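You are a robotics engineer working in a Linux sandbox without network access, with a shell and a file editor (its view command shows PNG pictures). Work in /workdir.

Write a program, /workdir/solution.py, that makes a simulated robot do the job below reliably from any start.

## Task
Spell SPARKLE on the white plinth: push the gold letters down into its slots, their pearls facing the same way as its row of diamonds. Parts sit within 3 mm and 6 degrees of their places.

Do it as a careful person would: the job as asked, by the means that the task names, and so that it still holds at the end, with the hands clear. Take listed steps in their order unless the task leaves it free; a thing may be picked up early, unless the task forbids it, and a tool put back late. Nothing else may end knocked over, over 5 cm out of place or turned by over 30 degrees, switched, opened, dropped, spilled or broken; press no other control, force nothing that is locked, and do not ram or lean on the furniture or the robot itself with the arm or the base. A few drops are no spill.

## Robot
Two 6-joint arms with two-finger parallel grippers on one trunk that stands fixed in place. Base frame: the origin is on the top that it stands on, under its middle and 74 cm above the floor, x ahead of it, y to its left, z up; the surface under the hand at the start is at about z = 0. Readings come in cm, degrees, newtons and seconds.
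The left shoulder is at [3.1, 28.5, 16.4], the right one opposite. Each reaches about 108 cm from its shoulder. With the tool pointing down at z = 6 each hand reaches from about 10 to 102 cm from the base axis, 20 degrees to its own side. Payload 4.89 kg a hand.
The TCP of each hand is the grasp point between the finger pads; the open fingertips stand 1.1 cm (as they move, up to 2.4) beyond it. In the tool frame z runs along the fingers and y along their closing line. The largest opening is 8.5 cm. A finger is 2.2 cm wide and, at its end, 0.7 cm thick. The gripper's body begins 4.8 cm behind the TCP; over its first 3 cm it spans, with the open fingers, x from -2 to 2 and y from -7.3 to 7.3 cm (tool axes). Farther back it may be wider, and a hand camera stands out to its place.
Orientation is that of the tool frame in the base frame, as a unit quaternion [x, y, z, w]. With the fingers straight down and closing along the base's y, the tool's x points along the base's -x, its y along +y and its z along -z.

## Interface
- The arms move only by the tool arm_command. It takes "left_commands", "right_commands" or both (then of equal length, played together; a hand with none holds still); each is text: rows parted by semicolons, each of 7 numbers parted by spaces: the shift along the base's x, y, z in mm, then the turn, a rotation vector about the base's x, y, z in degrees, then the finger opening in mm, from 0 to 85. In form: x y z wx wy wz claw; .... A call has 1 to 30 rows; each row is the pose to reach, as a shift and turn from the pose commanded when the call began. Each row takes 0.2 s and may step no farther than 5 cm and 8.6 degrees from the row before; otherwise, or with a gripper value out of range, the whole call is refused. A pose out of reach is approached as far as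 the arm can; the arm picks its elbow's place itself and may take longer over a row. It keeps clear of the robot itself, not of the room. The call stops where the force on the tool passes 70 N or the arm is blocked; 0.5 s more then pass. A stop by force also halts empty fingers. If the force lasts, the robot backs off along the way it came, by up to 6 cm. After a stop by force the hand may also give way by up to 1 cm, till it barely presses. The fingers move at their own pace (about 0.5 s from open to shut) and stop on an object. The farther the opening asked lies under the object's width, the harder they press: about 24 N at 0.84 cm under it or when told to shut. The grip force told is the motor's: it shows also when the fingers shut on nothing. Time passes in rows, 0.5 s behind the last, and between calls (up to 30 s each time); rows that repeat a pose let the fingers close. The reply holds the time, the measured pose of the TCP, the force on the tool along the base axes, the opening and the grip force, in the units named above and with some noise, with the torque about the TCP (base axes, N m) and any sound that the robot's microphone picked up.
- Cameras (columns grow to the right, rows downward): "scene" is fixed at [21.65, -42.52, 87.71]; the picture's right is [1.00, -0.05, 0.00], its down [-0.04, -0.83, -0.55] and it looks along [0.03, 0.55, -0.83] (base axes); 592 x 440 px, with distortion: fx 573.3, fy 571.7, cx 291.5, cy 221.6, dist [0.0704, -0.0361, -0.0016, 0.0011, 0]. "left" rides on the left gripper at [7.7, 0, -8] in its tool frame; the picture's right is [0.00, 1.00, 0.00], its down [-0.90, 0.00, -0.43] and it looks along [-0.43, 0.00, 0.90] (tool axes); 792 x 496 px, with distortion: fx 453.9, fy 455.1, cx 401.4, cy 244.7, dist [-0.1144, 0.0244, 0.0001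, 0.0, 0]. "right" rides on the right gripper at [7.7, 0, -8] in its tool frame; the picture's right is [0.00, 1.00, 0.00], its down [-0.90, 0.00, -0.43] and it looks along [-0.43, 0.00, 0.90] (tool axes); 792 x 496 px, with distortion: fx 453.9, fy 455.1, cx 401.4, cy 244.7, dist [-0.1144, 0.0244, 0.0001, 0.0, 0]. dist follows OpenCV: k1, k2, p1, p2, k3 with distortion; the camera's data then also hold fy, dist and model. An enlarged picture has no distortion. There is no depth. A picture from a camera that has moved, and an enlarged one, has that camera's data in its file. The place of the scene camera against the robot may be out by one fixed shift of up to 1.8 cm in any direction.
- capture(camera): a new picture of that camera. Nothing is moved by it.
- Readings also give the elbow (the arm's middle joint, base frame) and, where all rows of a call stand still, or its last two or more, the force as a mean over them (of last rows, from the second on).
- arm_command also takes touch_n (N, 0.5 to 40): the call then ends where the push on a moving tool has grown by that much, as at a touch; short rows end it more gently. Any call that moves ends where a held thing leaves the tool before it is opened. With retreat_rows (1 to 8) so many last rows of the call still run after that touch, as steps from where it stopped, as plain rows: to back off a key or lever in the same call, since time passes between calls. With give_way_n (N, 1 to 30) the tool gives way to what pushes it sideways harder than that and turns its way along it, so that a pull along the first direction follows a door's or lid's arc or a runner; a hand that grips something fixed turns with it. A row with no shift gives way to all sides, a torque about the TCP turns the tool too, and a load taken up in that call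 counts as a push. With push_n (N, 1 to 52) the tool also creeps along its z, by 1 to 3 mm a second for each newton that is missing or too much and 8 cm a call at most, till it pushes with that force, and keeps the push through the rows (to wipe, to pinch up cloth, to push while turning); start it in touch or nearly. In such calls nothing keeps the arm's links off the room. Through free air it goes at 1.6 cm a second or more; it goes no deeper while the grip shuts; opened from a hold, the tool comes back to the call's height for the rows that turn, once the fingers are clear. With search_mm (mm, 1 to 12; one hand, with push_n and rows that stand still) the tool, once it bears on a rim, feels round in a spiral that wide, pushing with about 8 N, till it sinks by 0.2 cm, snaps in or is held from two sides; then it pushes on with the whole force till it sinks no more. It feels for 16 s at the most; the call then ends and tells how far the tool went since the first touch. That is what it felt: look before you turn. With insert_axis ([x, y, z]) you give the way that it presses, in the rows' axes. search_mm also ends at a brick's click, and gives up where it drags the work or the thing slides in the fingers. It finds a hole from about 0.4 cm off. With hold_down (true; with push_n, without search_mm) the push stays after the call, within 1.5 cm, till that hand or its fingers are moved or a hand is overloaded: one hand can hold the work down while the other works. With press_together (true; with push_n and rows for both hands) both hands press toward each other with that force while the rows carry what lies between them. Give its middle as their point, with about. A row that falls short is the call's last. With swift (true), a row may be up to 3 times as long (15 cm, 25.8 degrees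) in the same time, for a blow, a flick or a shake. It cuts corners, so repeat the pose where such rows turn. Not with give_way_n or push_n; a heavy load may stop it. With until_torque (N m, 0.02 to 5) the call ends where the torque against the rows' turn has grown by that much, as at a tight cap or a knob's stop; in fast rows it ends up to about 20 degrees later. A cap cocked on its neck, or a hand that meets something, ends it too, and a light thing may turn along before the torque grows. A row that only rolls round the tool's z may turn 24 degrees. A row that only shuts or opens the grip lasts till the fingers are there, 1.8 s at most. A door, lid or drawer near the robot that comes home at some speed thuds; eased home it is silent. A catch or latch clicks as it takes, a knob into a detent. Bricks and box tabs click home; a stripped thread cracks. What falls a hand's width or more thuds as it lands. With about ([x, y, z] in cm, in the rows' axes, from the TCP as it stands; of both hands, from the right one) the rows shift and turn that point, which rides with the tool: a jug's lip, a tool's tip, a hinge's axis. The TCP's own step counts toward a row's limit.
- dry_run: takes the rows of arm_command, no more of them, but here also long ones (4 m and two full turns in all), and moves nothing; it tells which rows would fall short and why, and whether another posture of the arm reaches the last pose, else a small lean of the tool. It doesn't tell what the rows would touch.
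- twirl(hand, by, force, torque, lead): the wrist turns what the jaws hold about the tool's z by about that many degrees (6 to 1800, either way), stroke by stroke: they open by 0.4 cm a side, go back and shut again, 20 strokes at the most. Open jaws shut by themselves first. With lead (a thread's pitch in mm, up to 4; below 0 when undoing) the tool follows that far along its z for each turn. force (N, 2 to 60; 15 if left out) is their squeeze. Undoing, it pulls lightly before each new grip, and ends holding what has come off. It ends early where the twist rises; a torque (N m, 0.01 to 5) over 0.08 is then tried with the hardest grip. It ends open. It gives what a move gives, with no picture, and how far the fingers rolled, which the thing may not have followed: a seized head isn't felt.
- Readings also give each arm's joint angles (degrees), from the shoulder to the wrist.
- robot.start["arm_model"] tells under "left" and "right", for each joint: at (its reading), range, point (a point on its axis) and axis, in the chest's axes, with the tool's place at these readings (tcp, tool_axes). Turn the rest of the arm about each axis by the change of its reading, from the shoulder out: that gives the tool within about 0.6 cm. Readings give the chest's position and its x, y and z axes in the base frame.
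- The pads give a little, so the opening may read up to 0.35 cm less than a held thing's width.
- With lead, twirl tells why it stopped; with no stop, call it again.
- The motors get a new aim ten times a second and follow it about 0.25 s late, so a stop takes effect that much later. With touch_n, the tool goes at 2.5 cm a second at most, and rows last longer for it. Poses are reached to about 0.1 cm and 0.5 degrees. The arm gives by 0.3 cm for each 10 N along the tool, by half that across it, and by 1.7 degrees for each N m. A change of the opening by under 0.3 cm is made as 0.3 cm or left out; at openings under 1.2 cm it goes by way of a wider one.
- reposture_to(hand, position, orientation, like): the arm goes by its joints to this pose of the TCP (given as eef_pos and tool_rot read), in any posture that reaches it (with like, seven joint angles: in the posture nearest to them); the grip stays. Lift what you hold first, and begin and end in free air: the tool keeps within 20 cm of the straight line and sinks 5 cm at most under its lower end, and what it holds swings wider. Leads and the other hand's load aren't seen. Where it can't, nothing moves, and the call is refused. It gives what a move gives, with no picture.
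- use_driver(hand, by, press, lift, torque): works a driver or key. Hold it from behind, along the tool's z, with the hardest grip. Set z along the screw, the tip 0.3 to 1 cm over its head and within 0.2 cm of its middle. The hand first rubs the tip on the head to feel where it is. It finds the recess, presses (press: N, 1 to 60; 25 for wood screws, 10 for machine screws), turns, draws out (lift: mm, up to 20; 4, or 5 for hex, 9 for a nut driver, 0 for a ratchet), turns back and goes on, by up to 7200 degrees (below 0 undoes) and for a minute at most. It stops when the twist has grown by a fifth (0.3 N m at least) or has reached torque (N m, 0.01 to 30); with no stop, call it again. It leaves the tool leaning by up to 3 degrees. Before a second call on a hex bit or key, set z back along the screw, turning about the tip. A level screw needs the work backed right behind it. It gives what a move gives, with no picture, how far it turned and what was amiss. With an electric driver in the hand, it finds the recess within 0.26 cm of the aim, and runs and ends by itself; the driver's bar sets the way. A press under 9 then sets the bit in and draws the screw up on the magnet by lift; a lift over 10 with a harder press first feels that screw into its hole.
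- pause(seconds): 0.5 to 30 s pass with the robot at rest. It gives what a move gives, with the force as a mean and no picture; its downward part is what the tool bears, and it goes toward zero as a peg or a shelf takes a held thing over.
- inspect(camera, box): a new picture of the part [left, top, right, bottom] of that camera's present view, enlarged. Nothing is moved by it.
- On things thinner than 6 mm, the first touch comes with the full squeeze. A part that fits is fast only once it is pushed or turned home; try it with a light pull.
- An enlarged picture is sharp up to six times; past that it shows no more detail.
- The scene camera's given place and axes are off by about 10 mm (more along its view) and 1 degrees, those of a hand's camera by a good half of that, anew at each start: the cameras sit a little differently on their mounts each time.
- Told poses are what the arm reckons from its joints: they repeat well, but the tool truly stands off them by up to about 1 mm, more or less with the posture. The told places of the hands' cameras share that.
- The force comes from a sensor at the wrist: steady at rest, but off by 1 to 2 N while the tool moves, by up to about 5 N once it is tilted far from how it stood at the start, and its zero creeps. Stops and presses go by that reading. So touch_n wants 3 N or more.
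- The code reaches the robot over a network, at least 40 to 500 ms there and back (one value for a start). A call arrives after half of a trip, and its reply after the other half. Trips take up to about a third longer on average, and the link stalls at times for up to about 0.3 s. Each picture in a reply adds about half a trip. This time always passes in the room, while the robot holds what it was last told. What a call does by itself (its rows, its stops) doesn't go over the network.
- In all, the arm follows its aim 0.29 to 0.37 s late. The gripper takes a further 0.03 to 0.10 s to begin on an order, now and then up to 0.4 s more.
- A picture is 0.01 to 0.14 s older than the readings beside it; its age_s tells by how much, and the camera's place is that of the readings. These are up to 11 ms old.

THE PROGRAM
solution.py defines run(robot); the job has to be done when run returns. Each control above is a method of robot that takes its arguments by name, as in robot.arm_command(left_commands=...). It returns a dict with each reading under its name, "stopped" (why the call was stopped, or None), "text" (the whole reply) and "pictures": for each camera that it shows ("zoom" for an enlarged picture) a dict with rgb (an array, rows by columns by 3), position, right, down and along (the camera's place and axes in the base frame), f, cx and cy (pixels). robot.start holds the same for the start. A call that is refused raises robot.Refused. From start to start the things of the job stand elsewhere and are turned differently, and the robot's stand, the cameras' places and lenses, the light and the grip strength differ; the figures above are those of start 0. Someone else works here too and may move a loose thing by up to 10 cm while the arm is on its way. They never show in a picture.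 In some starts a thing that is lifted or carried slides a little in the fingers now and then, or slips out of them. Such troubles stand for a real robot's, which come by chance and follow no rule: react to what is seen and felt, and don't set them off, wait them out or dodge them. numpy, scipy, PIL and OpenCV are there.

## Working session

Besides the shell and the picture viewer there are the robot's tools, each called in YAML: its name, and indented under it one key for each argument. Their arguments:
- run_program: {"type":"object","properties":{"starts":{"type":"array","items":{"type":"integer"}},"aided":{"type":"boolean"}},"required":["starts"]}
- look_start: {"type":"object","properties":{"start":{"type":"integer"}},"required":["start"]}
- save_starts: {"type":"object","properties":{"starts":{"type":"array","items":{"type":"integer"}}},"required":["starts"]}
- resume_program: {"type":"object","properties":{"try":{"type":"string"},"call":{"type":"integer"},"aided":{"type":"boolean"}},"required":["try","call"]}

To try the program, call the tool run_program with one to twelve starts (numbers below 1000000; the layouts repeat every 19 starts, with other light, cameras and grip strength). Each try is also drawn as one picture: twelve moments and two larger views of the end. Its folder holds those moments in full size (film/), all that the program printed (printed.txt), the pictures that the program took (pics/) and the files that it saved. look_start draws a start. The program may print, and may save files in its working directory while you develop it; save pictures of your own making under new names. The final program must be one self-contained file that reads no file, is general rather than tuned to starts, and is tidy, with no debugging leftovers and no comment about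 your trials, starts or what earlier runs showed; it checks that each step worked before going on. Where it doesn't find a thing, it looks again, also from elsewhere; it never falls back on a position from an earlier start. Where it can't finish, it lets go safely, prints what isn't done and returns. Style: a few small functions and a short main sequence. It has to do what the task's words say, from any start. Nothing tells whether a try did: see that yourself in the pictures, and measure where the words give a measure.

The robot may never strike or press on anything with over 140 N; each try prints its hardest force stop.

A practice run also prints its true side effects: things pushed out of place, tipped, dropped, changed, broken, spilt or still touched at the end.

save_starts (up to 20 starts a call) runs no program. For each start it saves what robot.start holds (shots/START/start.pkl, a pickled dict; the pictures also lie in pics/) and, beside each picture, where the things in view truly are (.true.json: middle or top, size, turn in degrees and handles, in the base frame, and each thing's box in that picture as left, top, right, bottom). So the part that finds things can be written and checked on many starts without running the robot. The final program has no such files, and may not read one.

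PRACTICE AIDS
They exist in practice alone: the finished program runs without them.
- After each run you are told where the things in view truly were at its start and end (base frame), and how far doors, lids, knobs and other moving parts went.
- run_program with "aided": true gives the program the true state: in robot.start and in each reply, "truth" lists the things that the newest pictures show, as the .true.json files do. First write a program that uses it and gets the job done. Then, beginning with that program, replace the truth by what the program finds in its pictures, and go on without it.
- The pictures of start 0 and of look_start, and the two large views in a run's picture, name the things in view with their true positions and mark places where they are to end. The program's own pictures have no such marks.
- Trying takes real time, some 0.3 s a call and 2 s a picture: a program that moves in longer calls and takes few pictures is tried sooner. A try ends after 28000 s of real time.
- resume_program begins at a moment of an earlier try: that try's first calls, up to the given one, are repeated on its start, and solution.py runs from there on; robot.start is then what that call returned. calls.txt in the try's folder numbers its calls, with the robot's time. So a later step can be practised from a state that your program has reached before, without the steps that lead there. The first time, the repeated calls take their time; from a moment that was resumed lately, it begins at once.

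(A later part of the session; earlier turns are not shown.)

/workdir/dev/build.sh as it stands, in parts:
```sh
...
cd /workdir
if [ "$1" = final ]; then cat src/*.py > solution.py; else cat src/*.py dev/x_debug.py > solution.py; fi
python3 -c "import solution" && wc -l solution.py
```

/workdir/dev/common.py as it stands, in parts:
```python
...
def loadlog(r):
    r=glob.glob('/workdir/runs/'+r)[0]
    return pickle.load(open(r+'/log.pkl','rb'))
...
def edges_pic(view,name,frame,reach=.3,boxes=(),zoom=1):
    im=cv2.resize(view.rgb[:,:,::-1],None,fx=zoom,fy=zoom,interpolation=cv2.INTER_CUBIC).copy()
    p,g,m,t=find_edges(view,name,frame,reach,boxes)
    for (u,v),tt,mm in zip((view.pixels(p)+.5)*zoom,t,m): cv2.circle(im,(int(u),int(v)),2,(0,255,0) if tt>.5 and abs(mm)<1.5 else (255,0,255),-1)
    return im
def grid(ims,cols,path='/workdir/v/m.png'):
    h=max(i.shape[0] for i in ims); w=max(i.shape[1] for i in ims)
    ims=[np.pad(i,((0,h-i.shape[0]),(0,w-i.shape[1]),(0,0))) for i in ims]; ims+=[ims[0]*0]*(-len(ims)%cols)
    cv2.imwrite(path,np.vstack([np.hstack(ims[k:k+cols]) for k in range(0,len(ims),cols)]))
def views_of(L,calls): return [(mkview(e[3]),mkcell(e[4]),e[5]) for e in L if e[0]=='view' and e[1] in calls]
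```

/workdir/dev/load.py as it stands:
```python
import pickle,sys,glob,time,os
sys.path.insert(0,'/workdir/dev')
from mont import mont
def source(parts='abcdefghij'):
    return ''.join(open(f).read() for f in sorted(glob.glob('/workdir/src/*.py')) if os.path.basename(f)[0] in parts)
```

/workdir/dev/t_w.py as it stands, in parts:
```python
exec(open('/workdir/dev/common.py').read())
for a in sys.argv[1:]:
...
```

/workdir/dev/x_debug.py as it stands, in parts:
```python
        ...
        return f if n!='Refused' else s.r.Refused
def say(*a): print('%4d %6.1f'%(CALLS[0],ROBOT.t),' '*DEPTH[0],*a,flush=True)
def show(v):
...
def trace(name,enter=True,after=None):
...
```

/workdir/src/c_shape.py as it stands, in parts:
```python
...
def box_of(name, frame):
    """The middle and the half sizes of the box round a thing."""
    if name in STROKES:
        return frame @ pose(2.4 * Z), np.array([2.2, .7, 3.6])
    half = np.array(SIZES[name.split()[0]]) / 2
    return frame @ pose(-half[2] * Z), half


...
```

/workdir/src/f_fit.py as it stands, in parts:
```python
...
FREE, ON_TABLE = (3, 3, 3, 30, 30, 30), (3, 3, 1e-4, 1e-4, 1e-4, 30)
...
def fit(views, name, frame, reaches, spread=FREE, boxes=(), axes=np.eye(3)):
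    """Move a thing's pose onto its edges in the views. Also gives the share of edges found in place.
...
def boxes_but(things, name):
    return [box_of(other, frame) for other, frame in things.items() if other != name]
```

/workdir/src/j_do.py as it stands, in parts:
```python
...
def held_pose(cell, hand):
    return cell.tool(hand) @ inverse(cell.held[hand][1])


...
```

run_program:
  starts: [0,1,2,3,7,12]
  aided: true

```text
start 0: the program ran to its end; ended at 1123 s after 481 calls; force stops 0; side effects: none; picture: runs/010_start0/film.png
truly, at the start (base frame, cm): white plinth middle [23.1, 14.7, 1.4], turned -168.0 degrees; gold s-shaped letter middle [31.5, -15.3, 4.4], turned -90.0 degrees; gold p-shaped letter middle [22.5, -16.9, 4.4], turned -90.0 degrees; gold a-shaped letter middle [22.0, 50.8, 4.4], turned -90.0 degrees; gold r-shaped letter middle [11.9, -8.6, 0.6], turned 86.0 degrees; gold k-shaped letter middle [31.0, 52.3, 4.4], turned -90.0 degrees; gold l-shaped letter middle [19.0, -3.7, 3.6], turned -2.0 degrees; gold e-shaped letter middle [25.4, 37.2, 2.1], turned -157.0 degrees; letter stand middle [27.0, -12.5, 1.0], turned -90.0 degrees
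truly, at the end (base frame, cm): white plinth middle [23.1, 14.6, 1.4], turned -168.0 degrees; gold s-shaped letter middle [37.8, 17.7, 5.2], turned -168.0 degrees; gold p-shaped letter middle [32.9, 16.6, 5.2], turned -168.0 degrees; gold a-shaped letter middle [28.1, 15.7, 5.2], turned -168.0 degrees; gold r-shaped letter middle [23.1, 14.6, 5.2], turned -167.0 degrees; gold k-shaped letter middle [18.3, 13.5, 5.2], turned -169.0 degrees; gold l-shaped letter middle [13.4, 12.5, 5.2], turned -169.0 degrees; gold e-shaped letter middle [8.5, 11.4, 5.2], turned -168.0 degrees
nged by as much as was asked; the commanded pose now lies on the row's line, as far along as the tool got [[-0.5, 0.5, 1.1], [-0.1, 0.6, 0.3]]
 444 1030.4   > sight_slot right (left)
 446 1030.4       fit plinth share 0.65 moved 0.15 0.5
 446 1030.4      fit plinth share 0.81 moved 0.12 0.2
 446 1030.4    > measure_hold right [2]
 446 1030.4       fit E share 0.94 moved 0.04 0.1
 446 1030.4      held E at [8.41, 11.56, 5.17] yaw -168.6 tilt 0 | true [8.5, 11.4, 5.2] -168.0 0 grip P([0.02, 0.05, 6.96] r[-1.6, 165.7, -0.3]) open 1.2
 448 1036.0  > check_word
 452 1045.8      fit plinth share 0.50 moved 0.10 0.2
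Setback: the plinth is not where it was
 452 1045.8  > survey
 473 1094.2   > relocate_plinth
 475 1099.8       fit plinth share 0.94 moved 0.31 0.1
 475 1099.8   > find_stands [10]
 475 1099.8      fit stand 1 share 0.82 moved 0.62 0.1
 475 1099.8      fit stand 2 share 0.86 moved 0.33 0.0
 475 1099.8      fit stand 3 share 0.13 moved 0.65 0.2
 475 1099.8     plinth at [23.16, 14.61, 1.4] yaw -167.9 tilt 0 | true [23.1, 14.6, 1.4] -168.0 0
 475 1099.8     S at [37.83, 17.75, 5.2] yaw -167.9 tilt 0 | true [37.8, 17.7, 5.2] -168.0 0
 475 1099.8     P at [32.94, 16.7, 5.2] yaw -167.9 tilt 0 | true [32.9, 16.6, 5.2] -168.0 0
 475 1099.8     A at [28.05, 15.66, 5.2] yaw -167.9 tilt 0 | true [28.1, 15.7, 5.2] -168.0 0
 475 1099.8     T at [22.03, 45.98, 4.57] yaw 90.4 tilt 1 | true [22.0, 46.0, 4.4] -90.0 0
 475 1099.8     K at [18.27, 13.57, 5.2] yaw -167.9 tilt 0 | true [18.3, 13.5, 5.2] -169.0 0
 475 1099.8     L at [13.38, 12.52, 5.2] yaw -167.9 tilt 0 | true [13.4, 12.5, 5.2] -169.0 0
 475 1099.8     R at [23.16, 14.61, 5.2] yaw -167.9 tilt 0 | true [23.1, 14.6, 5.2] -167.0 0
 475 1099.8     E at [8.49, 11.48, 5.2] yaw -167.9 tilt 0 | true [8.5, 11.4, 5.2] -168.0 0
 475 1099.8     stand 1 at [26.75, 50.6, 1.0] yaw -0.1 tilt 0 | true [26.6, 50.3, 1.0] -90.0 0
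 475 1099.8     stand 2 at [27.2, -12.66, 1.0] yaw -0.0 tilt 0
 475 1099.8  > check_word
 479 1113.4      fit plinth share 0.58 moved 0.16 0.3
 479 1113.4      fit plinth share 0.69 moved 0.04 0.0
 479 1113.4     fit S share 0.95 moved 0.04 0.7
 479 1113.4     fit P share 0.92 moved 0.04 0.2
 479 1113.4     fit A share 0.94 moved 0.05 0.7
 479 1113.4     fit R share 0.91 moved 0.07 0.6
 479 1113.4     fit K share 0.96 moved 0.06 0.8
 479 1113.4     fit L share 0.93 moved 0.06 0.8
 479 1113.4     fit E share 0.84 moved 0.03 0.6
 479 1113.4  > leave
SPARKLE stands complete.
 481 1123.2  END cpu 126

start 1: the program ran to its end; ended at 1161 s after 598 calls; force stops 0; side effects: none; picture: runs/010_start1/film.png
truly, at the start (base frame, cm): white plinth middle [27.7, 14.6, 1.4], turned 31.0 degrees; gold s-shaped letter middle [31.5, -15.3, 4.4], turned -90.0 degrees; gold p-shaped letter middle [37.3, -22.0, 2.1], turned -8.0 degrees; gold a-shaped letter middle [22.5, 49.3, 4.4], turned -90.0 degrees; gold r-shaped letter middle [32.7, -1.0, 0.7], turned -175.0 degrees; gold k-shaped letter middle [35.8, 60.6, 0.7], turned -165.0 degrees; gold l-shaped letter middle [22.5, -9.7, 4.4], turned -90.0 degrees; gold e-shaped letter middle [31.3, 33.6, 0.7], turned 58.0 degrees; letter stand middle [27.0, -12.5, 1.0], turned -90.0 degrees
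truly, at the end (base frame, cm): white plinth middle [27.6, 14.6, 1.4], turned 32.0 degrees; gold p-shaped letter middle [19.1, 9.4, 5.2], turned 32.0 degrees; gold a-shaped letter middle [23.4, 12.0, 5.2], turned 30.0 degrees; gold r-shaped letter middle [27.7, 14.6, 5.2], turned 31.0 degrees; gold k-shaped letter middle [31.9, 17.3, 5.2], turned 31.0 degrees; gold l-shaped letter middle [54.3, -9.0, 3.6], turned 0.0 degrees; gold e-shaped letter middle [31.3, 33.6, 0.7], turned 58.0 degrees
24.2   > sight_slot left (right)
 581 1124.2       fit plinth share 0.87 moved 0.02 0.0
 581 1124.2      fit plinth share 0.83 moved 0.09 0.1
 581 1124.2    > measure_hold left [2]
 581 1124.2       fit L share 0.62 moved 0.09 1.0
 581 1124.2       fit L share 0.49 moved 0.53 6.3
 581 1124.2       fit L share 0.76 moved 0.61 4.4
 581 1124.2       fit L share 0.53 moved 0.66 9.8
 581 1124.2       fit L share 0.54 moved 0.78 6.7
 581 1124.2       fit L share 0.24 moved 0.74 10.1
 581 1124.2       fit L share 0.33 moved 0.64 11.7
 581 1124.2       fit L share 0.68 moved 0.42 1.1
 581 1124.2       fit L share 0.79 moved 0.59 10.3
 581 1124.2       fit L share 0.79 moved 0.74 4.4
 581 1124.2       fit L share 0.29 moved 1.01 3.6
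 581 1124.2       fit L share 0.76 moved 1.36 17.2
 581 1124.2       fit L share 0.48 moved 0.63 30.0
 581 1124.2       fit L share 0.46 moved 0.53 10.3
 581 1124.2      held L at [36.25, 19.79, 4.59] yaw 31.4 tilt 2 | true [36.2, 19.9, 5.2] 31.0 1 grip P([-1.27, -0.03, 5.1] r[-0.5, -176.7, -1.9]) open 1.2
 582 1127.1   > sight_slot left (right)
 584 1127.1       fit plinth share 0.91 moved 0.00 0.0
 584 1127.1      fit plinth share 0.84 moved 0.09 0.1
 584 1127.1    > measure_hold left [2]
 584 1127.1       fit L share 0.74 moved 0.65 6.0
 584 1127.1       fit L share 0.77 moved 0.78 7.6
 584 1127.1       fit L share 0.81 moved 1.15 10.3
 584 1127.1      held L at [36.22, 19.9, 8.03] yaw 31.4 tilt 0 | true [36.2, 19.9, 8.0] 31.0 1 grip P([-1.4, -0.05, 4.41] r[-0.5, -178.5, -0.2]) open 1.2
 586 1131.0    STOP stopped in row 8 (left hand): the force on the tool changed by as much as was asked; the commanded pose now lies on the row's line, as far along as the tool got [[-0.6, -0.5, 0.7], [0.6, 1.3, 2.9]]
 586 1131.0   > sight_slot left (right)
 588 1131.0       fit plinth share 0.87 moved 0.01 0.0
 588 1131.0      fit plinth share 0.81 moved 0.09 0.1
 588 1131.0    > measure_hold left [2]
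 588 1131.0       fit L share 0.88 moved 0.07 0.5
 588 1131.0      held L at [36.45, 20.04, 6.46] yaw 32.2 tilt 0 | true [36.4, 20.1, 6.4] 32.0 1 grip P([-1.37, -0.08, 4.38] r[-1.1, -178.1, 0.1]) open 1.2
Setback: L does not go into its slot
 589 1132.5  > leave
 590 1134.2   > put_down left
 594 1150.3     STOP stopped in row 11 (left hand): the force on the tool changed by as much as was asked; the commanded pose now lies on the row's line, as far along as the tool got [[-0.8, 0.0, 0.6], [-0.3, 1.0, 0.6]]
Not done: ['L', 'E']
 598 1161.1  END cpu 136

start 2: the program ran to its end; ended at 870 s after 324 calls; force stops 0; side effects: none; picture: runs/010_start2/film.png
truly, at the start (base frame, cm): white plinth middle [33.8, 22.0, 1.4], turned -23.0 degrees; gold s-shaped letter middle [33.9, -25.8, 0.7], turned -8.0 degrees; gold p-shaped letter middle [15.9, -20.7, 0.7], turned -58.0 degrees; gold a-shaped letter middle [44.0, 37.9, 0.7], turned 76.0 degrees; gold r-shaped letter middle [44.1, -13.5, 0.7], turned 43.0 degrees; gold k-shaped letter middle [16.2, 49.5, 0.6], turned 32.0 degrees; gold l-shaped letter middle [18.7, -8.5, 0.7], turned -95.0 degrees; gold e-shaped letter middle [36.5, 43.7, 4.4], turned -90.0 degrees; letter stand middle [32.0, 46.5, 1.0], turned -90.0 degrees; gold t-shaped letter middle [27.5, 42.1, 4.4], turned -90.0 degrees; letter stand middle [32.0, -12.5, 1.0], turned -90.0 degrees
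truly, at the end (base frame, cm): white plinth middle [33.8, 22.0, 1.4], turned -23.0 degrees; gold s-shaped letter middle [49.4, -4.0, 2.0], turned 1.0 degrees; gold p-shaped letter middle [15.9, -20.7, 0.7], turned -58.0 degrees; gold a-shaped letter middle [44.0, 37.9, 0.7], turned 76.0 degrees; gold r-shaped letter middle [44.1, -13.5, 0.7], turned 43.0 degrees; gold k-shaped letter middle [16.2, 49.5, 0.6], turned 32.0 degrees; gold l-shaped letter middle [18.7, -8.5, 0.7], turned -95.0 degrees; gold e-shaped letter middle [36.5, 43.7, 4.4], turned -90.0 degrees
dover (P([0.08, -0.1, 4.93] r[178.5, 0.0, 23.5]) 1.20 P([37.36, 3.43, 17.3] r[41.4, 21.9, 6.3])) cpu 1.0
 285  769.5   > measure_hold left [2]
 285  769.5      fit S share 0.93 moved 0.10 0.9
 285  769.5     held S at [38.28, 1.92, 18.94] yaw 13.4 tilt 46 | true [38.2, 2.1, 18.8] 13.0 46 grip P([0.02, 1.84, 0.27] r[70.3, 69.1, -68.3]) open 4.4
 288  777.0     closed 1.2 want 1.20
 290  780.9  > insert right
Setback: the right arm has no free way
 291  785.4  > insert right
Setback: the right arm has no free way
 291  785.4  > insert right
Setback: the right arm has no free way
 291  785.4  > insert right
Setback: the right arm has no free way
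 291  785.4  > insert right
Setback: the right arm has no free way
 291  785.4  > insert right
Setback: the right arm has no free way
 291  785.4  > put_down right
 295  802.9    STOP stopped in row 10 (right hand): the force on the tool changed by as much as was asked; the commanded pose now lies on the row's line, as far along as the tool got [[-0.4, -1.0, 0.1], [0.9, -0.9, 0.7]]
 297  807.1  > survey
 317  844.3   > relocate_plinth
 319  847.5       fit plinth share 0.97 moved 0.25 0.7
 319  847.5   > find_stands [10]
 319  847.5      fit stand 1 share 0.58 moved 0.14 0.1
 319  847.5      fit stand 2 share 0.69 moved 0.33 0.2
 319  847.5      fit stand 3 share 0.10 moved 0.46 3.5
 319  847.5   > examine [-1.35, 66.01, 6.65] ()
 322  860.0    SHORT P([5.98, 62.16, 19.06] r[140.5, -89.6, -35.0]) t: 860.0
left_eef_pos: [5.8, 64.69, 16.6]
left_tool_rot: [-0.551, 0.809, 0.06, -0.194]
left_contact_force: [0.1, -2.8, -2.0]
left_torque: [0.29, 0.11, -0.18]
left_opening: 8.51
left_grasp_force: 0.1
left_joint angles: [-100.3, -33.9, 0.0, 142.3, 105.5, 113.2, -31.1]
left_elbow: [10.89, 18.79, 51.68]
left hand out of reach, approached as far as the arm can: row 10 (row 10: the arm would meet the other arm; short by 0.4 cm and 6.0 degrees)
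right_eef_pos: [37.49, 20.24, 32.12]
right_tool_rot: [0.252, 0.939, 0.052, -0.228]
right_contact_force: [1.2, -1.7, -0.2]
right_torque: [0.24, 0.16, -0.05]
right_opening: 8.51
right_grasp_force: 0.0
right_joint angles: [43.2, 28.2, 0.0, 59.6, 78.5, 64.6, 71.1]
right_elbow: [20.2, -27.71, 53.8]
left joints allow a turn about the tool's z of: [140.0, -200.0]
chest position: [0.01, -0.0, 16.39]
chest axes: [[1.0, 0.0, 0.0], [0.0, 1.0, 0.0], [0.0, 0.0, 1.0]]
Setback: the left arm stopped on its way (None)
 322  860.0  > leave
Not done: ['S', 'P', 'A', 'R', 'K', 'L', 'E']
 324  869.6  END cpu 111

start 3: the program ran to its end; ended at 2308 s after 1090 calls; force stops 0; side effects: none; picture: runs/010_start3/film.png
truly, at the start (base frame, cm): white plinth middle [27.0, 11.7, 1.4], turned -140.0 degrees; gold s-shaped letter middle [44.0, -13.5, 0.7], turned 123.0 degrees; gold p-shaped letter middle [22.0, -4.4, 0.7], turned -153.0 degrees; gold a-shaped letter middle [35.9, 29.9, 0.7], turned 7.0 degrees; gold r-shaped letter middle [33.6, -30.1, 0.7], turned 22.0 degrees; gold k-shaped letter middle [32.7, 47.2, 4.4], turned -93.0 degrees; gold l-shaped letter middle [22.5, -14.7, 4.4], turned -90.0 degrees; gold e-shaped letter middle [32.3, 40.0, 4.4], turned -93.0 degrees; letter stand middle [27.0, -17.5, 1.0], turned -90.0 degrees
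truly, at the end (base frame, cm): white plinth middle [27.0, 11.7, 1.4], turned -140.0 degrees; gold s-shaped letter middle [38.5, 21.4, 5.2], turned -140.0 degrees; gold p-shaped letter middle [34.6, 18.2, 5.2], turned -140.0 degrees; gold a-shaped letter middle [30.8, 14.9, 5.2], turned -139.0 degrees; gold r-shaped letter middle [54.9, -4.8, 2.1], turned 0.0 degrees; gold k-shaped letter middle [23.2, 8.5, 5.2], turned -140.0 degrees; gold l-shaped letter middle [19.3, 5.3, 5.2], turned -141.0 degrees; gold e-shaped letter middle [15.6, 2.0, 5.2], turned -140.0 degrees
true [54.6, -19.7, 0.6] 32.0 92
1050 2213.0  > fetch
1050 2213.0     plan R (1.42 right P([0.0, -1.71, 0.34] r[-69.3, -69.3, -69.3]) 4.40) cpu 1.1
1050 2213.0   > pick R right P([0.0, -1.71, 0.34] r[-69.3, -69.3, -69.3]) 4.40
1053 2224.3      fit R share 0.97 moved 0.08 0.2
1056 2230.6      closed 4.4 want 4.40
1059 2234.0    > measure_hold right [1]
1059 2234.0       fit R share 0.94 moved 0.21 1.4
1059 2234.0      held R at [54.34, -19.64, 11.0] yaw 31.1 tilt 91 | true [54.4, -19.7, 11.0] 31.0 92 grip P([0.08, -1.73, 0.26] r[-69.7, -70.6, -69.8]) open 4.4
1059 2234.0  > hand_over right
1059 2234.0   = plan_handover (P([-0.78, -0.1, 4.93] r[178.5, 0.0, -23.5]) 1.20 P([36.6, 6.15, 17.54] r[-43.7, 0.7, -31.7])) cpu 1.3
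1063 2243.9   > measure_hold right [2]
1063 2243.9      fit R share 0.92 moved 0.09 1.0
1063 2243.9     held R at [37.11, 7.65, 19.23] yaw -29.3 tilt 44 | true [37.1, 7.5, 19.2] -30.0 44 grip P([0.08, -1.76, 0.32] r[-68.9, -70.0, -70.6]) open 4.4
1066 2250.8     closed 1.2 want 1.20
1068 2255.1  > insert left
1072 2269.7   > sight_slot left (right)
1074 2269.7       fit plinth share 0.85 moved 0.13 0.1
1074 2269.7      fit plinth share 0.90 moved 0.05 0.1
1074 2269.7    > measure_hold left [2]
1074 2269.7       fit R share 0.96 moved 0.17 0.5
1074 2269.7      held R at [26.91, 11.73, 13.75] yaw -140.1 tilt 0 | true [26.9, 11.8, 13.7] -140.0 1 grip P([-0.92, -0.17, 5.0] r[-178.4, -0.3, 23.7]) open 1.2
1076 2274.7   > sight_slot left (right)
1078 2274.7       fit plinth share 0.80 moved 0.02 0.1
1078 2274.7      fit plinth share 0.82 moved 0.02 0.1
1078 2274.7    > measure_hold left [2]
1078 2274.7       fit R share 0.96 moved 0.02 0.4
1078 2274.7      held R at [27.07, 11.67, 7.36] yaw -140.1 tilt 0 | true [27.0, 11.7, 7.3] -140.0 0 grip P([-0.89, -0.15, 4.99] r[178.3, 0.2, -24.2]) open 1.2
1080 2280.2    STOP stopped in row 16 (left hand): the force on the tool changed by as much as was asked; the commanded pose now lies on the row's line, as far along as the tool got [[-0.8, -0.3, 1.3], [-0.1, 2.0, 0.5]]
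1080 2280.2   > sight_slot left (right)
1082 2280.2       fit plinth share 0.38 moved 0.04 0.1
Setback: the plinth is not where it was
1082 2280.2  > leave
1083 2282.5   > put_down left
1087 2298.4     STOP stopped in row 11 (left hand): the force on the tool changed by as much as was asked; the commanded pose now lies on the row's line, as far along as the tool got [[0.3, 0.1, 1.3], [0.6, 0.5, 0.7]]
Not done: ['R']
1090 2308.2  END cpu 262

start 7: the program ran to its end; ended at 2220 s after 895 calls; force stops 0; side effects: none; picture: runs/010_start7/film.png
truly, at the start (base frame, cm): white plinth middle [28.4, 18.0, 1.4], turned -110.0 degrees; gold s-shaped letter middle [36.5, -15.3, 4.4], turned -90.0 degrees; gold p-shaped letter middle [44.7, -10.8, 0.7], turned 70.0 degrees; gold a-shaped letter middle [19.7, 50.3, 0.7], turned -132.0 degrees; gold r-shaped letter middle [19.2, -13.6, 0.7], turned -86.0 degrees; gold k-shaped letter middle [48.3, 44.9, 0.6], turned -53.0 degrees; gold l-shaped letter middle [22.9, -5.8, 3.6], turned -103.0 degrees; gold e-shaped letter middle [36.5, 43.7, 4.4], turned -90.0 degrees; gold t-shaped letter middle [27.5, 42.1, 4.4], turned -90.0 degrees; letter stand middle [32.0, 46.5, 1.0], turned -90.0 degrees; letter stand middle [32.0, -12.5, 1.0], turned -90.0 degrees
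truly, at the end (base frame, cm): white plinth middle [28.4, 18.0, 1.4], turned -110.0 degrees; gold s-shaped letter middle [33.6, 32.1, 5.2], turned -110.0 degrees; gold p-shaped letter middle [31.9, 27.4, 5.2], turned -111.0 degrees; gold a-shaped letter middle [30.1, 22.8, 5.2], turned -110.0 degrees; gold r-shaped letter middle [28.4, 18.0, 5.2], turned -110.0 degrees; gold k-shaped letter middle [26.7, 13.4, 5.2], turned -110.0 degrees; gold l-shaped letter middle [25.0, 8.6, 5.2], turned -110.0 degrees; gold e-shaped letter middle [23.2, 4.0, 5.2], turned -110.0 degrees
3.16, 4.07, 5.2] yaw -110.2 tilt 0 | true [23.2, 4.0, 5.2] -110.0 0
 864 2143.5     stand 1 at [32.02, -12.42, 1.0] yaw 90.0 tilt 0 | true [32.2, 46.5, 1.0] -90.0 0
 864 2143.5     A at [52.56, 29.28, 3.7] yaw -180.0 tilt 0 | true [52.5, 29.2, 3.6] -180.0 0
 864 2143.5  > fetch
 864 2143.5     plan A (0.47 left P([-0.0, -0.1, 4.31] r[180.0, 0.0, 0.0]) 1.20) cpu 0.7
 864 2143.5   > pick A left P([-0.0, -0.1, 4.31] r[180.0, 0.0, 0.0]) 1.20
 868 2159.0      fit A share 0.94 moved 0.10 0.6
 871 2166.3      closed 1.2 want 1.20
 873 2170.3  > insert left
 877 2181.8   > sight_slot left (right)
 879 2181.8       fit plinth share 0.88 moved 0.08 0.1
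 879 2181.8      fit plinth share 0.90 moved 0.07 0.0
 879 2181.8    > measure_hold left [2]
 879 2181.8       fit A share 0.95 moved 0.09 0.7
 879 2181.8      held A at [30.13, 22.92, 13.76] yaw -110.8 tilt 1 | true [30.1, 22.9, 13.7] -110.0 0 grip P([0.03, -0.09, 4.35] r[179.6, 0.7, 0.4]) open 1.2
 881 2188.5   > sight_slot left (right)
 883 2188.5       fit plinth share 0.82 moved 0.00 0.1
 883 2188.5      fit plinth share 0.83 moved 0.00 0.0
 883 2188.5    > measure_hold left [2]
 883 2188.5       fit A share 0.95 moved 0.02 0.6
 883 2188.5      held A at [30.1, 22.82, 7.41] yaw -109.5 tilt 0 | true [30.1, 22.8, 7.4] -110.0 1 grip P([0.02, -0.09, 4.37] r[179.7, -0.2, 0.4]) open 1.2
 885 2194.8    STOP stopped in row 15 (left hand): the force on the tool changed by as much as was asked; the commanded pose now lies on the row's line, as far along as the tool got [[0.2, 0.5, 1.3], [-0.8, 0.1, 5.3]]
 885 2194.8   > sight_slot left (right)
 887 2194.8       fit plinth share 0.71 moved 0.02 0.1
 887 2194.8      fit plinth share 0.83 moved 0.01 0.0
 887 2194.8    > measure_hold left [2]
 887 2194.8       fit A share 0.93 moved 0.08 0.6
 887 2194.8      held A at [30.1, 22.84, 5.24] yaw -110.0 tilt 1 | true [30.1, 22.8, 5.2] -110.0 1 grip P([0.04, -0.06, 4.38] r[-179.7, 0.6, -0.6]) open 1.2
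 889 2200.2  > check_word
 893 2208.2      fit plinth share 0.64 moved 0.21 0.2
 893 2208.2      fit plinth share 0.67 moved 0.01 0.0
 893 2208.2     fit S share 0.93 moved 0.08 0.6
 893 2208.2     fit P share 0.98 moved 0.06 0.5
 893 2208.2     fit A share 0.96 moved 0.07 0.9
 893 2208.2     fit R share 0.96 moved 0.04 0.6
 893 2208.2     fit K share 0.97 moved 0.04 0.5
 893 2208.2     fit L share 0.97 moved 0.05 0.6
 893 2208.2     fit E share 0.95 moved 0.06 0.1
 893 2208.2  > leave
SPARKLE stands complete.
 895 2219.6  END cpu 431

start 12: the program ran to its end; ended at 1127 s after 337 calls; force stops 0; side effects: none; picture: runs/010_start12/film.png
truly, at the start (base frame, cm): white plinth middle [27.4, 16.3, 1.4], turned -35.0 degrees; gold s-shaped letter middle [46.6, -18.1, 0.7], turned 75.0 degrees; gold p-shaped letter middle [23.7, -12.7, 2.8], turned 73.0 degrees; gold a-shaped letter middle [31.2, 60.6, 0.7], turned -177.0 degrees; gold r-shaped letter middle [36.2, -27.7, 0.7], turned -8.0 degrees; gold k-shaped letter middle [36.5, 50.9, 4.4], turned -90.0 degrees; gold l-shaped letter middle [27.5, -9.7, 4.4], turned -89.0 degrees; gold e-shaped letter middle [15.2, 55.1, 0.6], turned 94.0 degrees; letter stand middle [32.0, -12.5, 1.0], turned -90.0 degrees; letter stand middle [32.0, 46.5, 1.0], turned -90.0 degrees; gold t-shaped letter middle [27.5, 42.1, 4.4], turned -90.0 degrees
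truly, at the end (base frame, cm): white plinth middle [27.4, 16.3, 1.4], turned -35.0 degrees; gold s-shaped letter middle [50.1, 26.5, 3.6], turned -180.0 degrees; gold p-shaped letter middle [23.7, -12.7, 2.8], turned 73.0 degrees; gold a-shaped letter middle [31.2, 60.6, 0.7], turned -177.0 degrees; gold r-shaped letter middle [36.2, -27.7, 0.7], turned -8.0 degrees; gold k-shaped letter middle [36.5, 50.9, 4.4], turned -90.0 degrees; gold l-shaped letter middle [27.5, -9.7, 4.4], turned -89.0 degrees; gold e-shaped letter middle [15.2, 55.1, 0.6], turned 94.0 degrees
R at [36.18, -27.8, 0.68] yaw -8.3 tilt 90 | true [36.2, -27.7, 0.7] -8.0 90
 311 1044.5     A at [31.21, 60.66, 0.63] yaw -177.8 tilt 90 | true [31.2, 60.6, 0.7] -177.0 90
 311 1044.5     E at [15.08, 55.06, 0.57] yaw 94.3 tilt 92 | true [15.2, 55.1, 0.6] 94.0 92
 311 1044.5     K at [36.58, 50.92, 4.47] yaw -89.0 tilt 0 | true [36.5, 50.9, 4.4] -90.0 0
 311 1044.5     T at [27.53, 42.08, 4.49] yaw -89.8 tilt 0 | true [27.5, 42.1, 4.4] -90.0 0
 311 1044.5     L at [27.5, -9.64, 4.57] yaw -88.7 tilt 0 | true [27.5, -9.7, 4.4] -89.0 0
 311 1044.5     stand 1 at [31.93, -12.54, 1.0] yaw 90.1 tilt 0 | true [32.0, 46.5, 1.0] -90.0 0
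 311 1044.5     stand 2 at [32.23, 46.52, 1.0] yaw 0.6 tilt 0
 311 1044.5     S at [48.09, 25.09, 0.73] yaw 174.7 tilt 90 | true [48.2, 25.1, 0.7] 175.0 90
 311 1044.5  > fetch
 311 1044.5     plan S (1.64 left P([0.0, 1.91, 0.34] r[69.3, 69.3, -69.3]) 4.40) cpu 0.9
 311 1044.5   > pick S left P([0.0, 1.91, 0.34] r[69.3, 69.3, -69.3]) 4.40
 315 1062.3      fit S share 0.78 moved 0.09 0.0
 318 1069.4      closed 4.4 want 4.40
 321 1073.3    > measure_hold left [1]
 321 1073.3       fit S share 0.95 moved 0.09 1.5
 321 1073.3      held S at [48.11, 25.11, 11.01] yaw 175.2 tilt 90 | true [48.1, 25.1, 10.9] 175.0 90 grip P([0.07, 1.87, 0.43] r[70.7, 68.9, -70.0]) open 4.4
 321 1073.3  > hand_over left
 321 1073.3   = plan_handover (P([-0.0, -0.1, 5.01] r[180.0, 0.0, 0.0]) 1.20 P([38.59, -5.82, 19.2] r[39.6, 21.2, 47.9])) cpu 0.9
 325 1085.6   > measure_hold left [2]
 325 1085.6      fit S share 0.85 moved 0.11 1.4
 325 1085.6     held S at [40.03, -6.72, 20.9] yaw 50.0 tilt 43 | true [40.1, -6.8, 20.9] 51.0 43 grip P([-0.08, 1.9, 0.46] r[69.6, 69.9, -69.2]) open 4.4
 328 1093.2     closed 1.2 want 1.20
 330 1097.4  > insert right
Setback: the right arm has no free way
 331 1102.3  > insert right
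Setback: the right arm has no free way
 331 1102.3  > insert right
Setback: the right arm has no free way
 331 1102.3  > insert right
Setback: the right arm has no free way
 331 1102.3  > insert right
Setback: the right arm has no free way
 331 1102.3  > insert right
Setback: the right arm has no free way
 331 1102.3  > leave
 331 1102.3   > put_down right
 334 1116.7     STOP stopped in row 11 (right hand): the force on the tool changed by as much as was asked; the commanded pose now lies on the row's line, as far along as the tool got [[0.4, 0.1, -0.2], [-0.4, 0.2, 1.9]]
Not done: ['S', 'P', 'A', 'R', 'K', 'L', 'E']
 337 1127.0  END cpu 1326
```

```bash
cd /workdir; for d in runs/010_*; do echo == $d; grep -E "Setback|Not done|complete|END|Traceback|Error|SHORT|REFUSED|put_down" $d/printed.txt | cut -c1-200; done
```

```text
== runs/010_start0
Setback: K is not where it was
Setback: L does not go into its slot
Setback: L does not go into its slot
Setback: the plinth is not where it was
Setback: the plinth is not where it was
SPARKLE stands complete.
 481 1123.2  END cpu 126
== runs/010_start1
Setback: R is not seen in the right hand
Setback: R is not seen in the right hand
Setback: R is not seen in the right hand
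Setback: R is not seen in the right hand
Setback: R is not seen in the right hand
Setback: R is not seen in the right hand
Setback: R is not seen in the right hand
 212  477.1  > put_down right
Setback: the right arm has no free way
 214  485.4  > put_down right
Setback: K is not seen in the left hand
Setback: K is not seen in the left hand
Setback: K is not seen in the left hand
Setback: K is not seen in the left hand
Setback: K is not seen in the left hand
Setback: K is not seen in the left hand
Setback: K is not seen in the left hand
 327  742.7  > put_down left
Setback: L does not go into its slot
Setback: L does not go into its slot
Setback: L does not go into its slot
Setback: L does not go into its slot
Setback: L does not go into its slot
 590 1134.2   > put_down left
Not done: ['L', 'E']
 598 1161.1  END cpu 136
== runs/010_start12
  55  143.4    SHORT P([-12.95, -8.93, 15.43] r[127.3, 59.0, 77.7]) t: 143.4
Setback: the left arm stopped on its way (None)
Setback: the right arm has no free way
Setback: the right arm has no free way
Setback: the right arm has no free way
Setback: the right arm has no free way
Setback: the right arm has no free way
Setback: the right arm has no free way
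 169  520.3  > put_down right
Setback: the right arm has no free way
Setback: the right arm has no free way
Setback: the right arm has no free way
Setback: the right arm has no free way
Setback: the right arm has no free way
Setback: the right arm has no free way
Setback: the right arm has no free way
 255  828.2  > put_down right
Setback: the right arm has no free way
Setback: the right arm has no free way
Setback: the right arm has no free way
Setback: the right arm has no free way
Setback: the right arm has no free way
Setback: the right arm has no free way
 331 1102.3   > put_down right
Not done: ['S', 'P', 'A', 'R', 'K', 'L', 'E']
 337 1127.0  END cpu 1326
== runs/010_start2
Setback: the right arm has no free way
Setback: the right arm has no free way
Setback: the right arm has no free way
Setback: the right arm has no free way
Setback: the right arm has no free way
Setback: the right arm has no free way
 111  305.4  > put_down right
Setback: the left hand did not get a proper grip on S
Setback: the right arm has no free way
Setback: the right arm has no free way
Setback: the right arm has no free way
Setback: the right arm has no free way
Setback: the right arm has no free way
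Setback: the right arm has no free way
 234  635.6  > put_down right
Setback: the right arm has no free way
Setback: the right arm has no free way
Setback: the right arm has no free way
Setback: the right arm has no free way
Setback: the right arm has no free way
Setback: the right arm has no free way
 291  785.4  > put_down right
 322  860.0    SHORT P([5.98, 62.16, 19.06] r[140.5, -89.6, -35.0]) t: 860.0
Setback: the left arm stopped on its way (None)
Not done: ['S', 'P', 'A', 'R', 'K', 'L', 'E']
 324  869.6  END cpu 111
== runs/010_start3
Setback: P slipped out of the right hand
Setback: A has shifted in the right hand
Setback: R is not where it was
Setback: the plinth is not where it was
Setback: the plinth is not where it was
Setback: the plinth is not where it was
 494 1091.2  > put_down left
Setback: the plinth is not where it was
Setback: the plinth is not where it was
Setback: the plinth is not where it was
Setback: the plinth is not where it was
 670 1440.6  > put_down left
Setback: the plinth is not where it was
Setback: the plinth is not where it was
Setback: the plinth is not where it was
 837 1772.9  > put_down left
Setback: the plinth is not where it was
Setback: the plinth is not where it was
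Setback: R slipped out of the left hand
Setback: R has shifted in the left hand
Setback: R has shifted in the left hand
Setback: R slipped out of the left hand
Setback: the plinth is not where it was
1083 2282.5   > put_down left
Not done: ['R']
1090 2308.2  END cpu 262
== runs/010_start7
Setback: the left hand did not get a proper grip on R
 191  490.1     SHORT P([21.01, -12.75, 2.99] r[26.4, -173.5, -24.1]) t: 490.1
Setback: the left hand did not get a proper grip on R
 193  494.6  SHORT P([21.74, -14.69, 10.47] r[26.4, -173.7, -24.0]) t: 494.6
Setback: the plinth is not where it was
Setback: the plinth is not where it was
Setback: the plinth is not where it was
Setback: the plinth is not where it was
 457 1086.8  > put_down left
Setback: the plinth is not where it was
Setback: the plinth is not where it was
Setback: the plinth is not where it was
 648 1541.3  > put_down left
Setback: the plinth is not where it was
Setback: the plinth is not where it was
Setback: the plinth is not where it was
Setback: the plinth is not where it was
 829 2052.7  > put_down right
SPARKLE stands complete.
 895 2219.6  END cpu 431
```

```bash
cd /workdir && python3 - <<'EOF'
s=open('dev/x_debug.py').read()
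s=s.replace("def say(*a): print(","OUT=open('trace.txt','w')\n_print=print\ndef print(*a,**k):\n    _print(*a,file=OUT,flush=True)\n    if str(a[0]).startswith(('Not','SPARKLE','Trace','Could')): _print(*a)\ndef say(*a): print(")
open('dev/x_debug.py','w').write(s)
EOF
cat > dev/sum.sh <<'EOF'
#!/bin/bash
cd /workdir
for d in runs/$1*; do echo == $d; grep -E "Setback|Not done|complete|END|Traceback|Error|SHORT|REFUSED|put_down|Could" $d/trace.txt | cut -c1-170 | uniq -c; done
EOF
chmod +x dev/sum.sh
for s in 3 7 0; do grep -B2 "plinth is not" runs/010_start$s/printed.txt | grep -E "fit plinth" | cut -c1-100; echo; done; grep -B6 "proper grip" runs/010_start[27]/printed.txt | cut -d- -f2- | cut -c1-200; grep -A22 "SHORT" runs/010_start7/printed.txt | grep -E "reach|SHORT|joint an|force"; grep -B3 "is not where" runs/010_start[03]/printed.txt | grep -E -A2 "> pick"| cut -c1-200
```

```text
 394  897.7       fit plinth share 0.44 moved 0.04 0.1
 432  970.4       fit plinth share 0.44 moved 0.05 0.1
 470 1045.3       fit plinth share 0.38 moved 0.06 0.3
 555 1221.7       fit plinth share 0.17 moved 0.06 0.0
 593 1294.8       fit plinth share 0.44 moved 0.03 0.2
 631 1368.1       fit plinth share 0.44 moved 0.03 0.1
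 669 1438.3       fit plinth share 0.38 moved 0.04 0.3
 737 1588.7       fit plinth share 0.38 moved 0.05 0.0
 775 1659.5       fit plinth share 0.44 moved 0.04 0.4
 813 1729.3       fit plinth share 0.44 moved 0.03 0.2
 903 1911.0       fit plinth share 0.29 moved 0.07 0.9
 941 1987.9       fit plinth share 0.44 moved 0.02 0.2
1082 2280.2       fit plinth share 0.38 moved 0.04 0.1

 342  827.2       fit plinth share 0.34 moved 0.00 0.0
 380  912.8       fit plinth share 0.40 moved 0.88 0.0
 418  998.8       fit plinth share 0.39 moved 0.01 0.2
 456 1083.4       fit plinth share 0.54 moved 0.64 0.2
 571 1367.5       fit plinth share 0.44 moved 0.03 0.3
 609 1452.7       fit plinth share 0.44 moved 0.02 0.5
 647 1538.1       fit plinth share 0.44 moved 0.03 0.3
 711 1772.3       fit plinth share 0.55 moved 0.13 0.6
 750 1866.7       fit plinth share 0.55 moved 0.04 0.0
 790 1963.2       fit plinth share 0.55 moved 0.05 0.1
 828 2049.4       fit plinth share 0.55 moved 0.06 0.2

 404  924.8       fit plinth share 0.44 moved 0.12 0.3
 452 1045.8      fit plinth share 0.50 moved 0.10 0.2

 161  434.9     stand 2 at [31.73, 46.58, 1.0] yaw 0.1 tilt 0
 161  434.9     S at [53.91, 2.82, 0.7] yaw 176.2 tilt 90 | true [54.0, 2.9, 0.7] 177.0 90
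 161  434.9  > fetch
 161  434.9     plan S (1.62 left P([0.0, 1.71, 0.34] r[69.3, -69.3, 69.3]) 4.40) cpu 0.8
 161  434.9   > pick S left P([0.0, 1.71, 0.34] r[69.3, -69.3, 69.3]) 4.40
 166  454.7      fit S share 0.97 moved 0.06 0.2
runs/010_start2/printed.txt:Setback: the left hand did not get a proper grip on S
-
 145  372.2  > fetch
 145  372.2     plan A (5.28 left P([-0.02, 1.41, 2.33] r[84.2, 20.7, 33.7]) 7.21) cpu 0.7
 145  372.2     plan R (1.76 left P([0.0, 1.91, 0.94] r[69.3, -69.3, 69.3]) 4.40) cpu 1.5
 145  372.2   > pick R left P([0.0, 1.91, 0.94] r[69.3, -69.3, 69.3]) 4.40
 149  388.0      fit R share 0.80 moved 0.12 0.5
 152  395.7      STOP stopped in row 3 (left hand): the held thing left the tool; the commanded pose is now the measured one [[-0.9, -0.1, 1.7], [-0.7, -0.3, -1.0]]
runs/010_start7/printed.txt:Setback: the left hand did not get a proper grip on R
-
right_grasp_force: 0.2
right_joint angles: [-5.1, -8.1, 0.0, 80.1, 72.2, 89.8, -0.3]
right_elbow: [0.09, -40.83, 58.51]
left joints allow a turn about the tool's z of: [250.0, -90.0]
chest position: [-0.01, 0.01, 16.39]
chest axes: [[1.0, 0.0, 0.0001], [0.0, 1.0, -0.0001], [-0.0001, 0.0001, 1.0]]
runs/010_start7/printed.txt:Setback: the left hand did not get a proper grip on R
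 191  490.1     SHORT P([21.01, -12.75, 2.99] r[26.4, -173.5, -24.1]) t: 490.1
left_contact_force: [0.2, -1.1, 18.8]
left_mean force: [-0.18, -0.78, 13.11]
left_grasp_force: 16.9
left_joint angles: [62.1, 29.8, 0.0, 97.3, 111.6, 92.5, 79.7]
right_contact_force: [-0.5, -0.7, -1.0]
right_mean force: [-0.5, -0.69, -0.77]
right_grasp_force: 0.2
right_joint angles: [-5.1, -8.1, 0.0, 80.1, 72.2, 89.8, -0.3]
 193  494.6  SHORT P([21.74, -14.69, 10.47] r[26.4, -173.7, -24.0]) t: 494.6
left_contact_force: [-0.4, 0.2, -0.7]
left_grasp_force: 0.0
left_joint angles: [62.4, 27.3, 0.0, 90.7, 102.5, 92.5, 80.1]
right_contact_force: [-0.3, -0.8, -0.8]
right_grasp_force: 0.1
right_joint angles: [-5.1, -8.1, 0.0, 80.1, 72.2, 89.8, -0.3]
runs/010_start0/printed.txt- 152  374.8   > pick K left P([-1.32, -0.1, 4.23] r[178.5, 0.0, 23.5]) 1.20
runs/010_start0/printed.txt- 155  383.6      fit K share 0.47 moved 0.05 2.4
runs/010_start0/printed.txt:Setback: K is not where it was
--
runs/010_start3/printed.txt- 325  747.3   > pick R right P([0.0, 2.13, -2.04] r[31.3, 31.3, -86.0]) 2.00
runs/010_start3/printed.txt- 329  758.5      fit R share 0.47 moved 0.45 1.4
runs/010_start3/printed.txt:Setback: R is not where it was
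```

```bash
cd /workdir/dev && cat > t_p.py <<'EOF'
exec(open('/workdir/dev/common.py').read())
ims=[]
for r,calls in (('010_start3',(393,469,554)),('010_start7',(341,455,710)),('010_start0',(403,450))):
  L=loadlog(r)
  for v,c,tr in views_of(L,calls):
    boxes=boxes_but(c.things,'plinth')+[box_of(c.held[h][0],held_pose(c,h)) for h in c.held]
    f,sh=fit([v],'plinth',c.things['plinth'],(1,.6,.3,.15,.1),ON_TABLE,boxes); print(sh)
    ims.append(cv2.resize(edges_pic(v,'plinth',f,.3,boxes),None,fx=.8,fy=.8,interpolation=cv2.INTER_AREA))
grid(ims,3)
EOF
python3 t_p.py
```

```text
0.44444445
0.375
0.16666667
0.34018385
0.5358442
0.54545456
0.44444445
0.5
```

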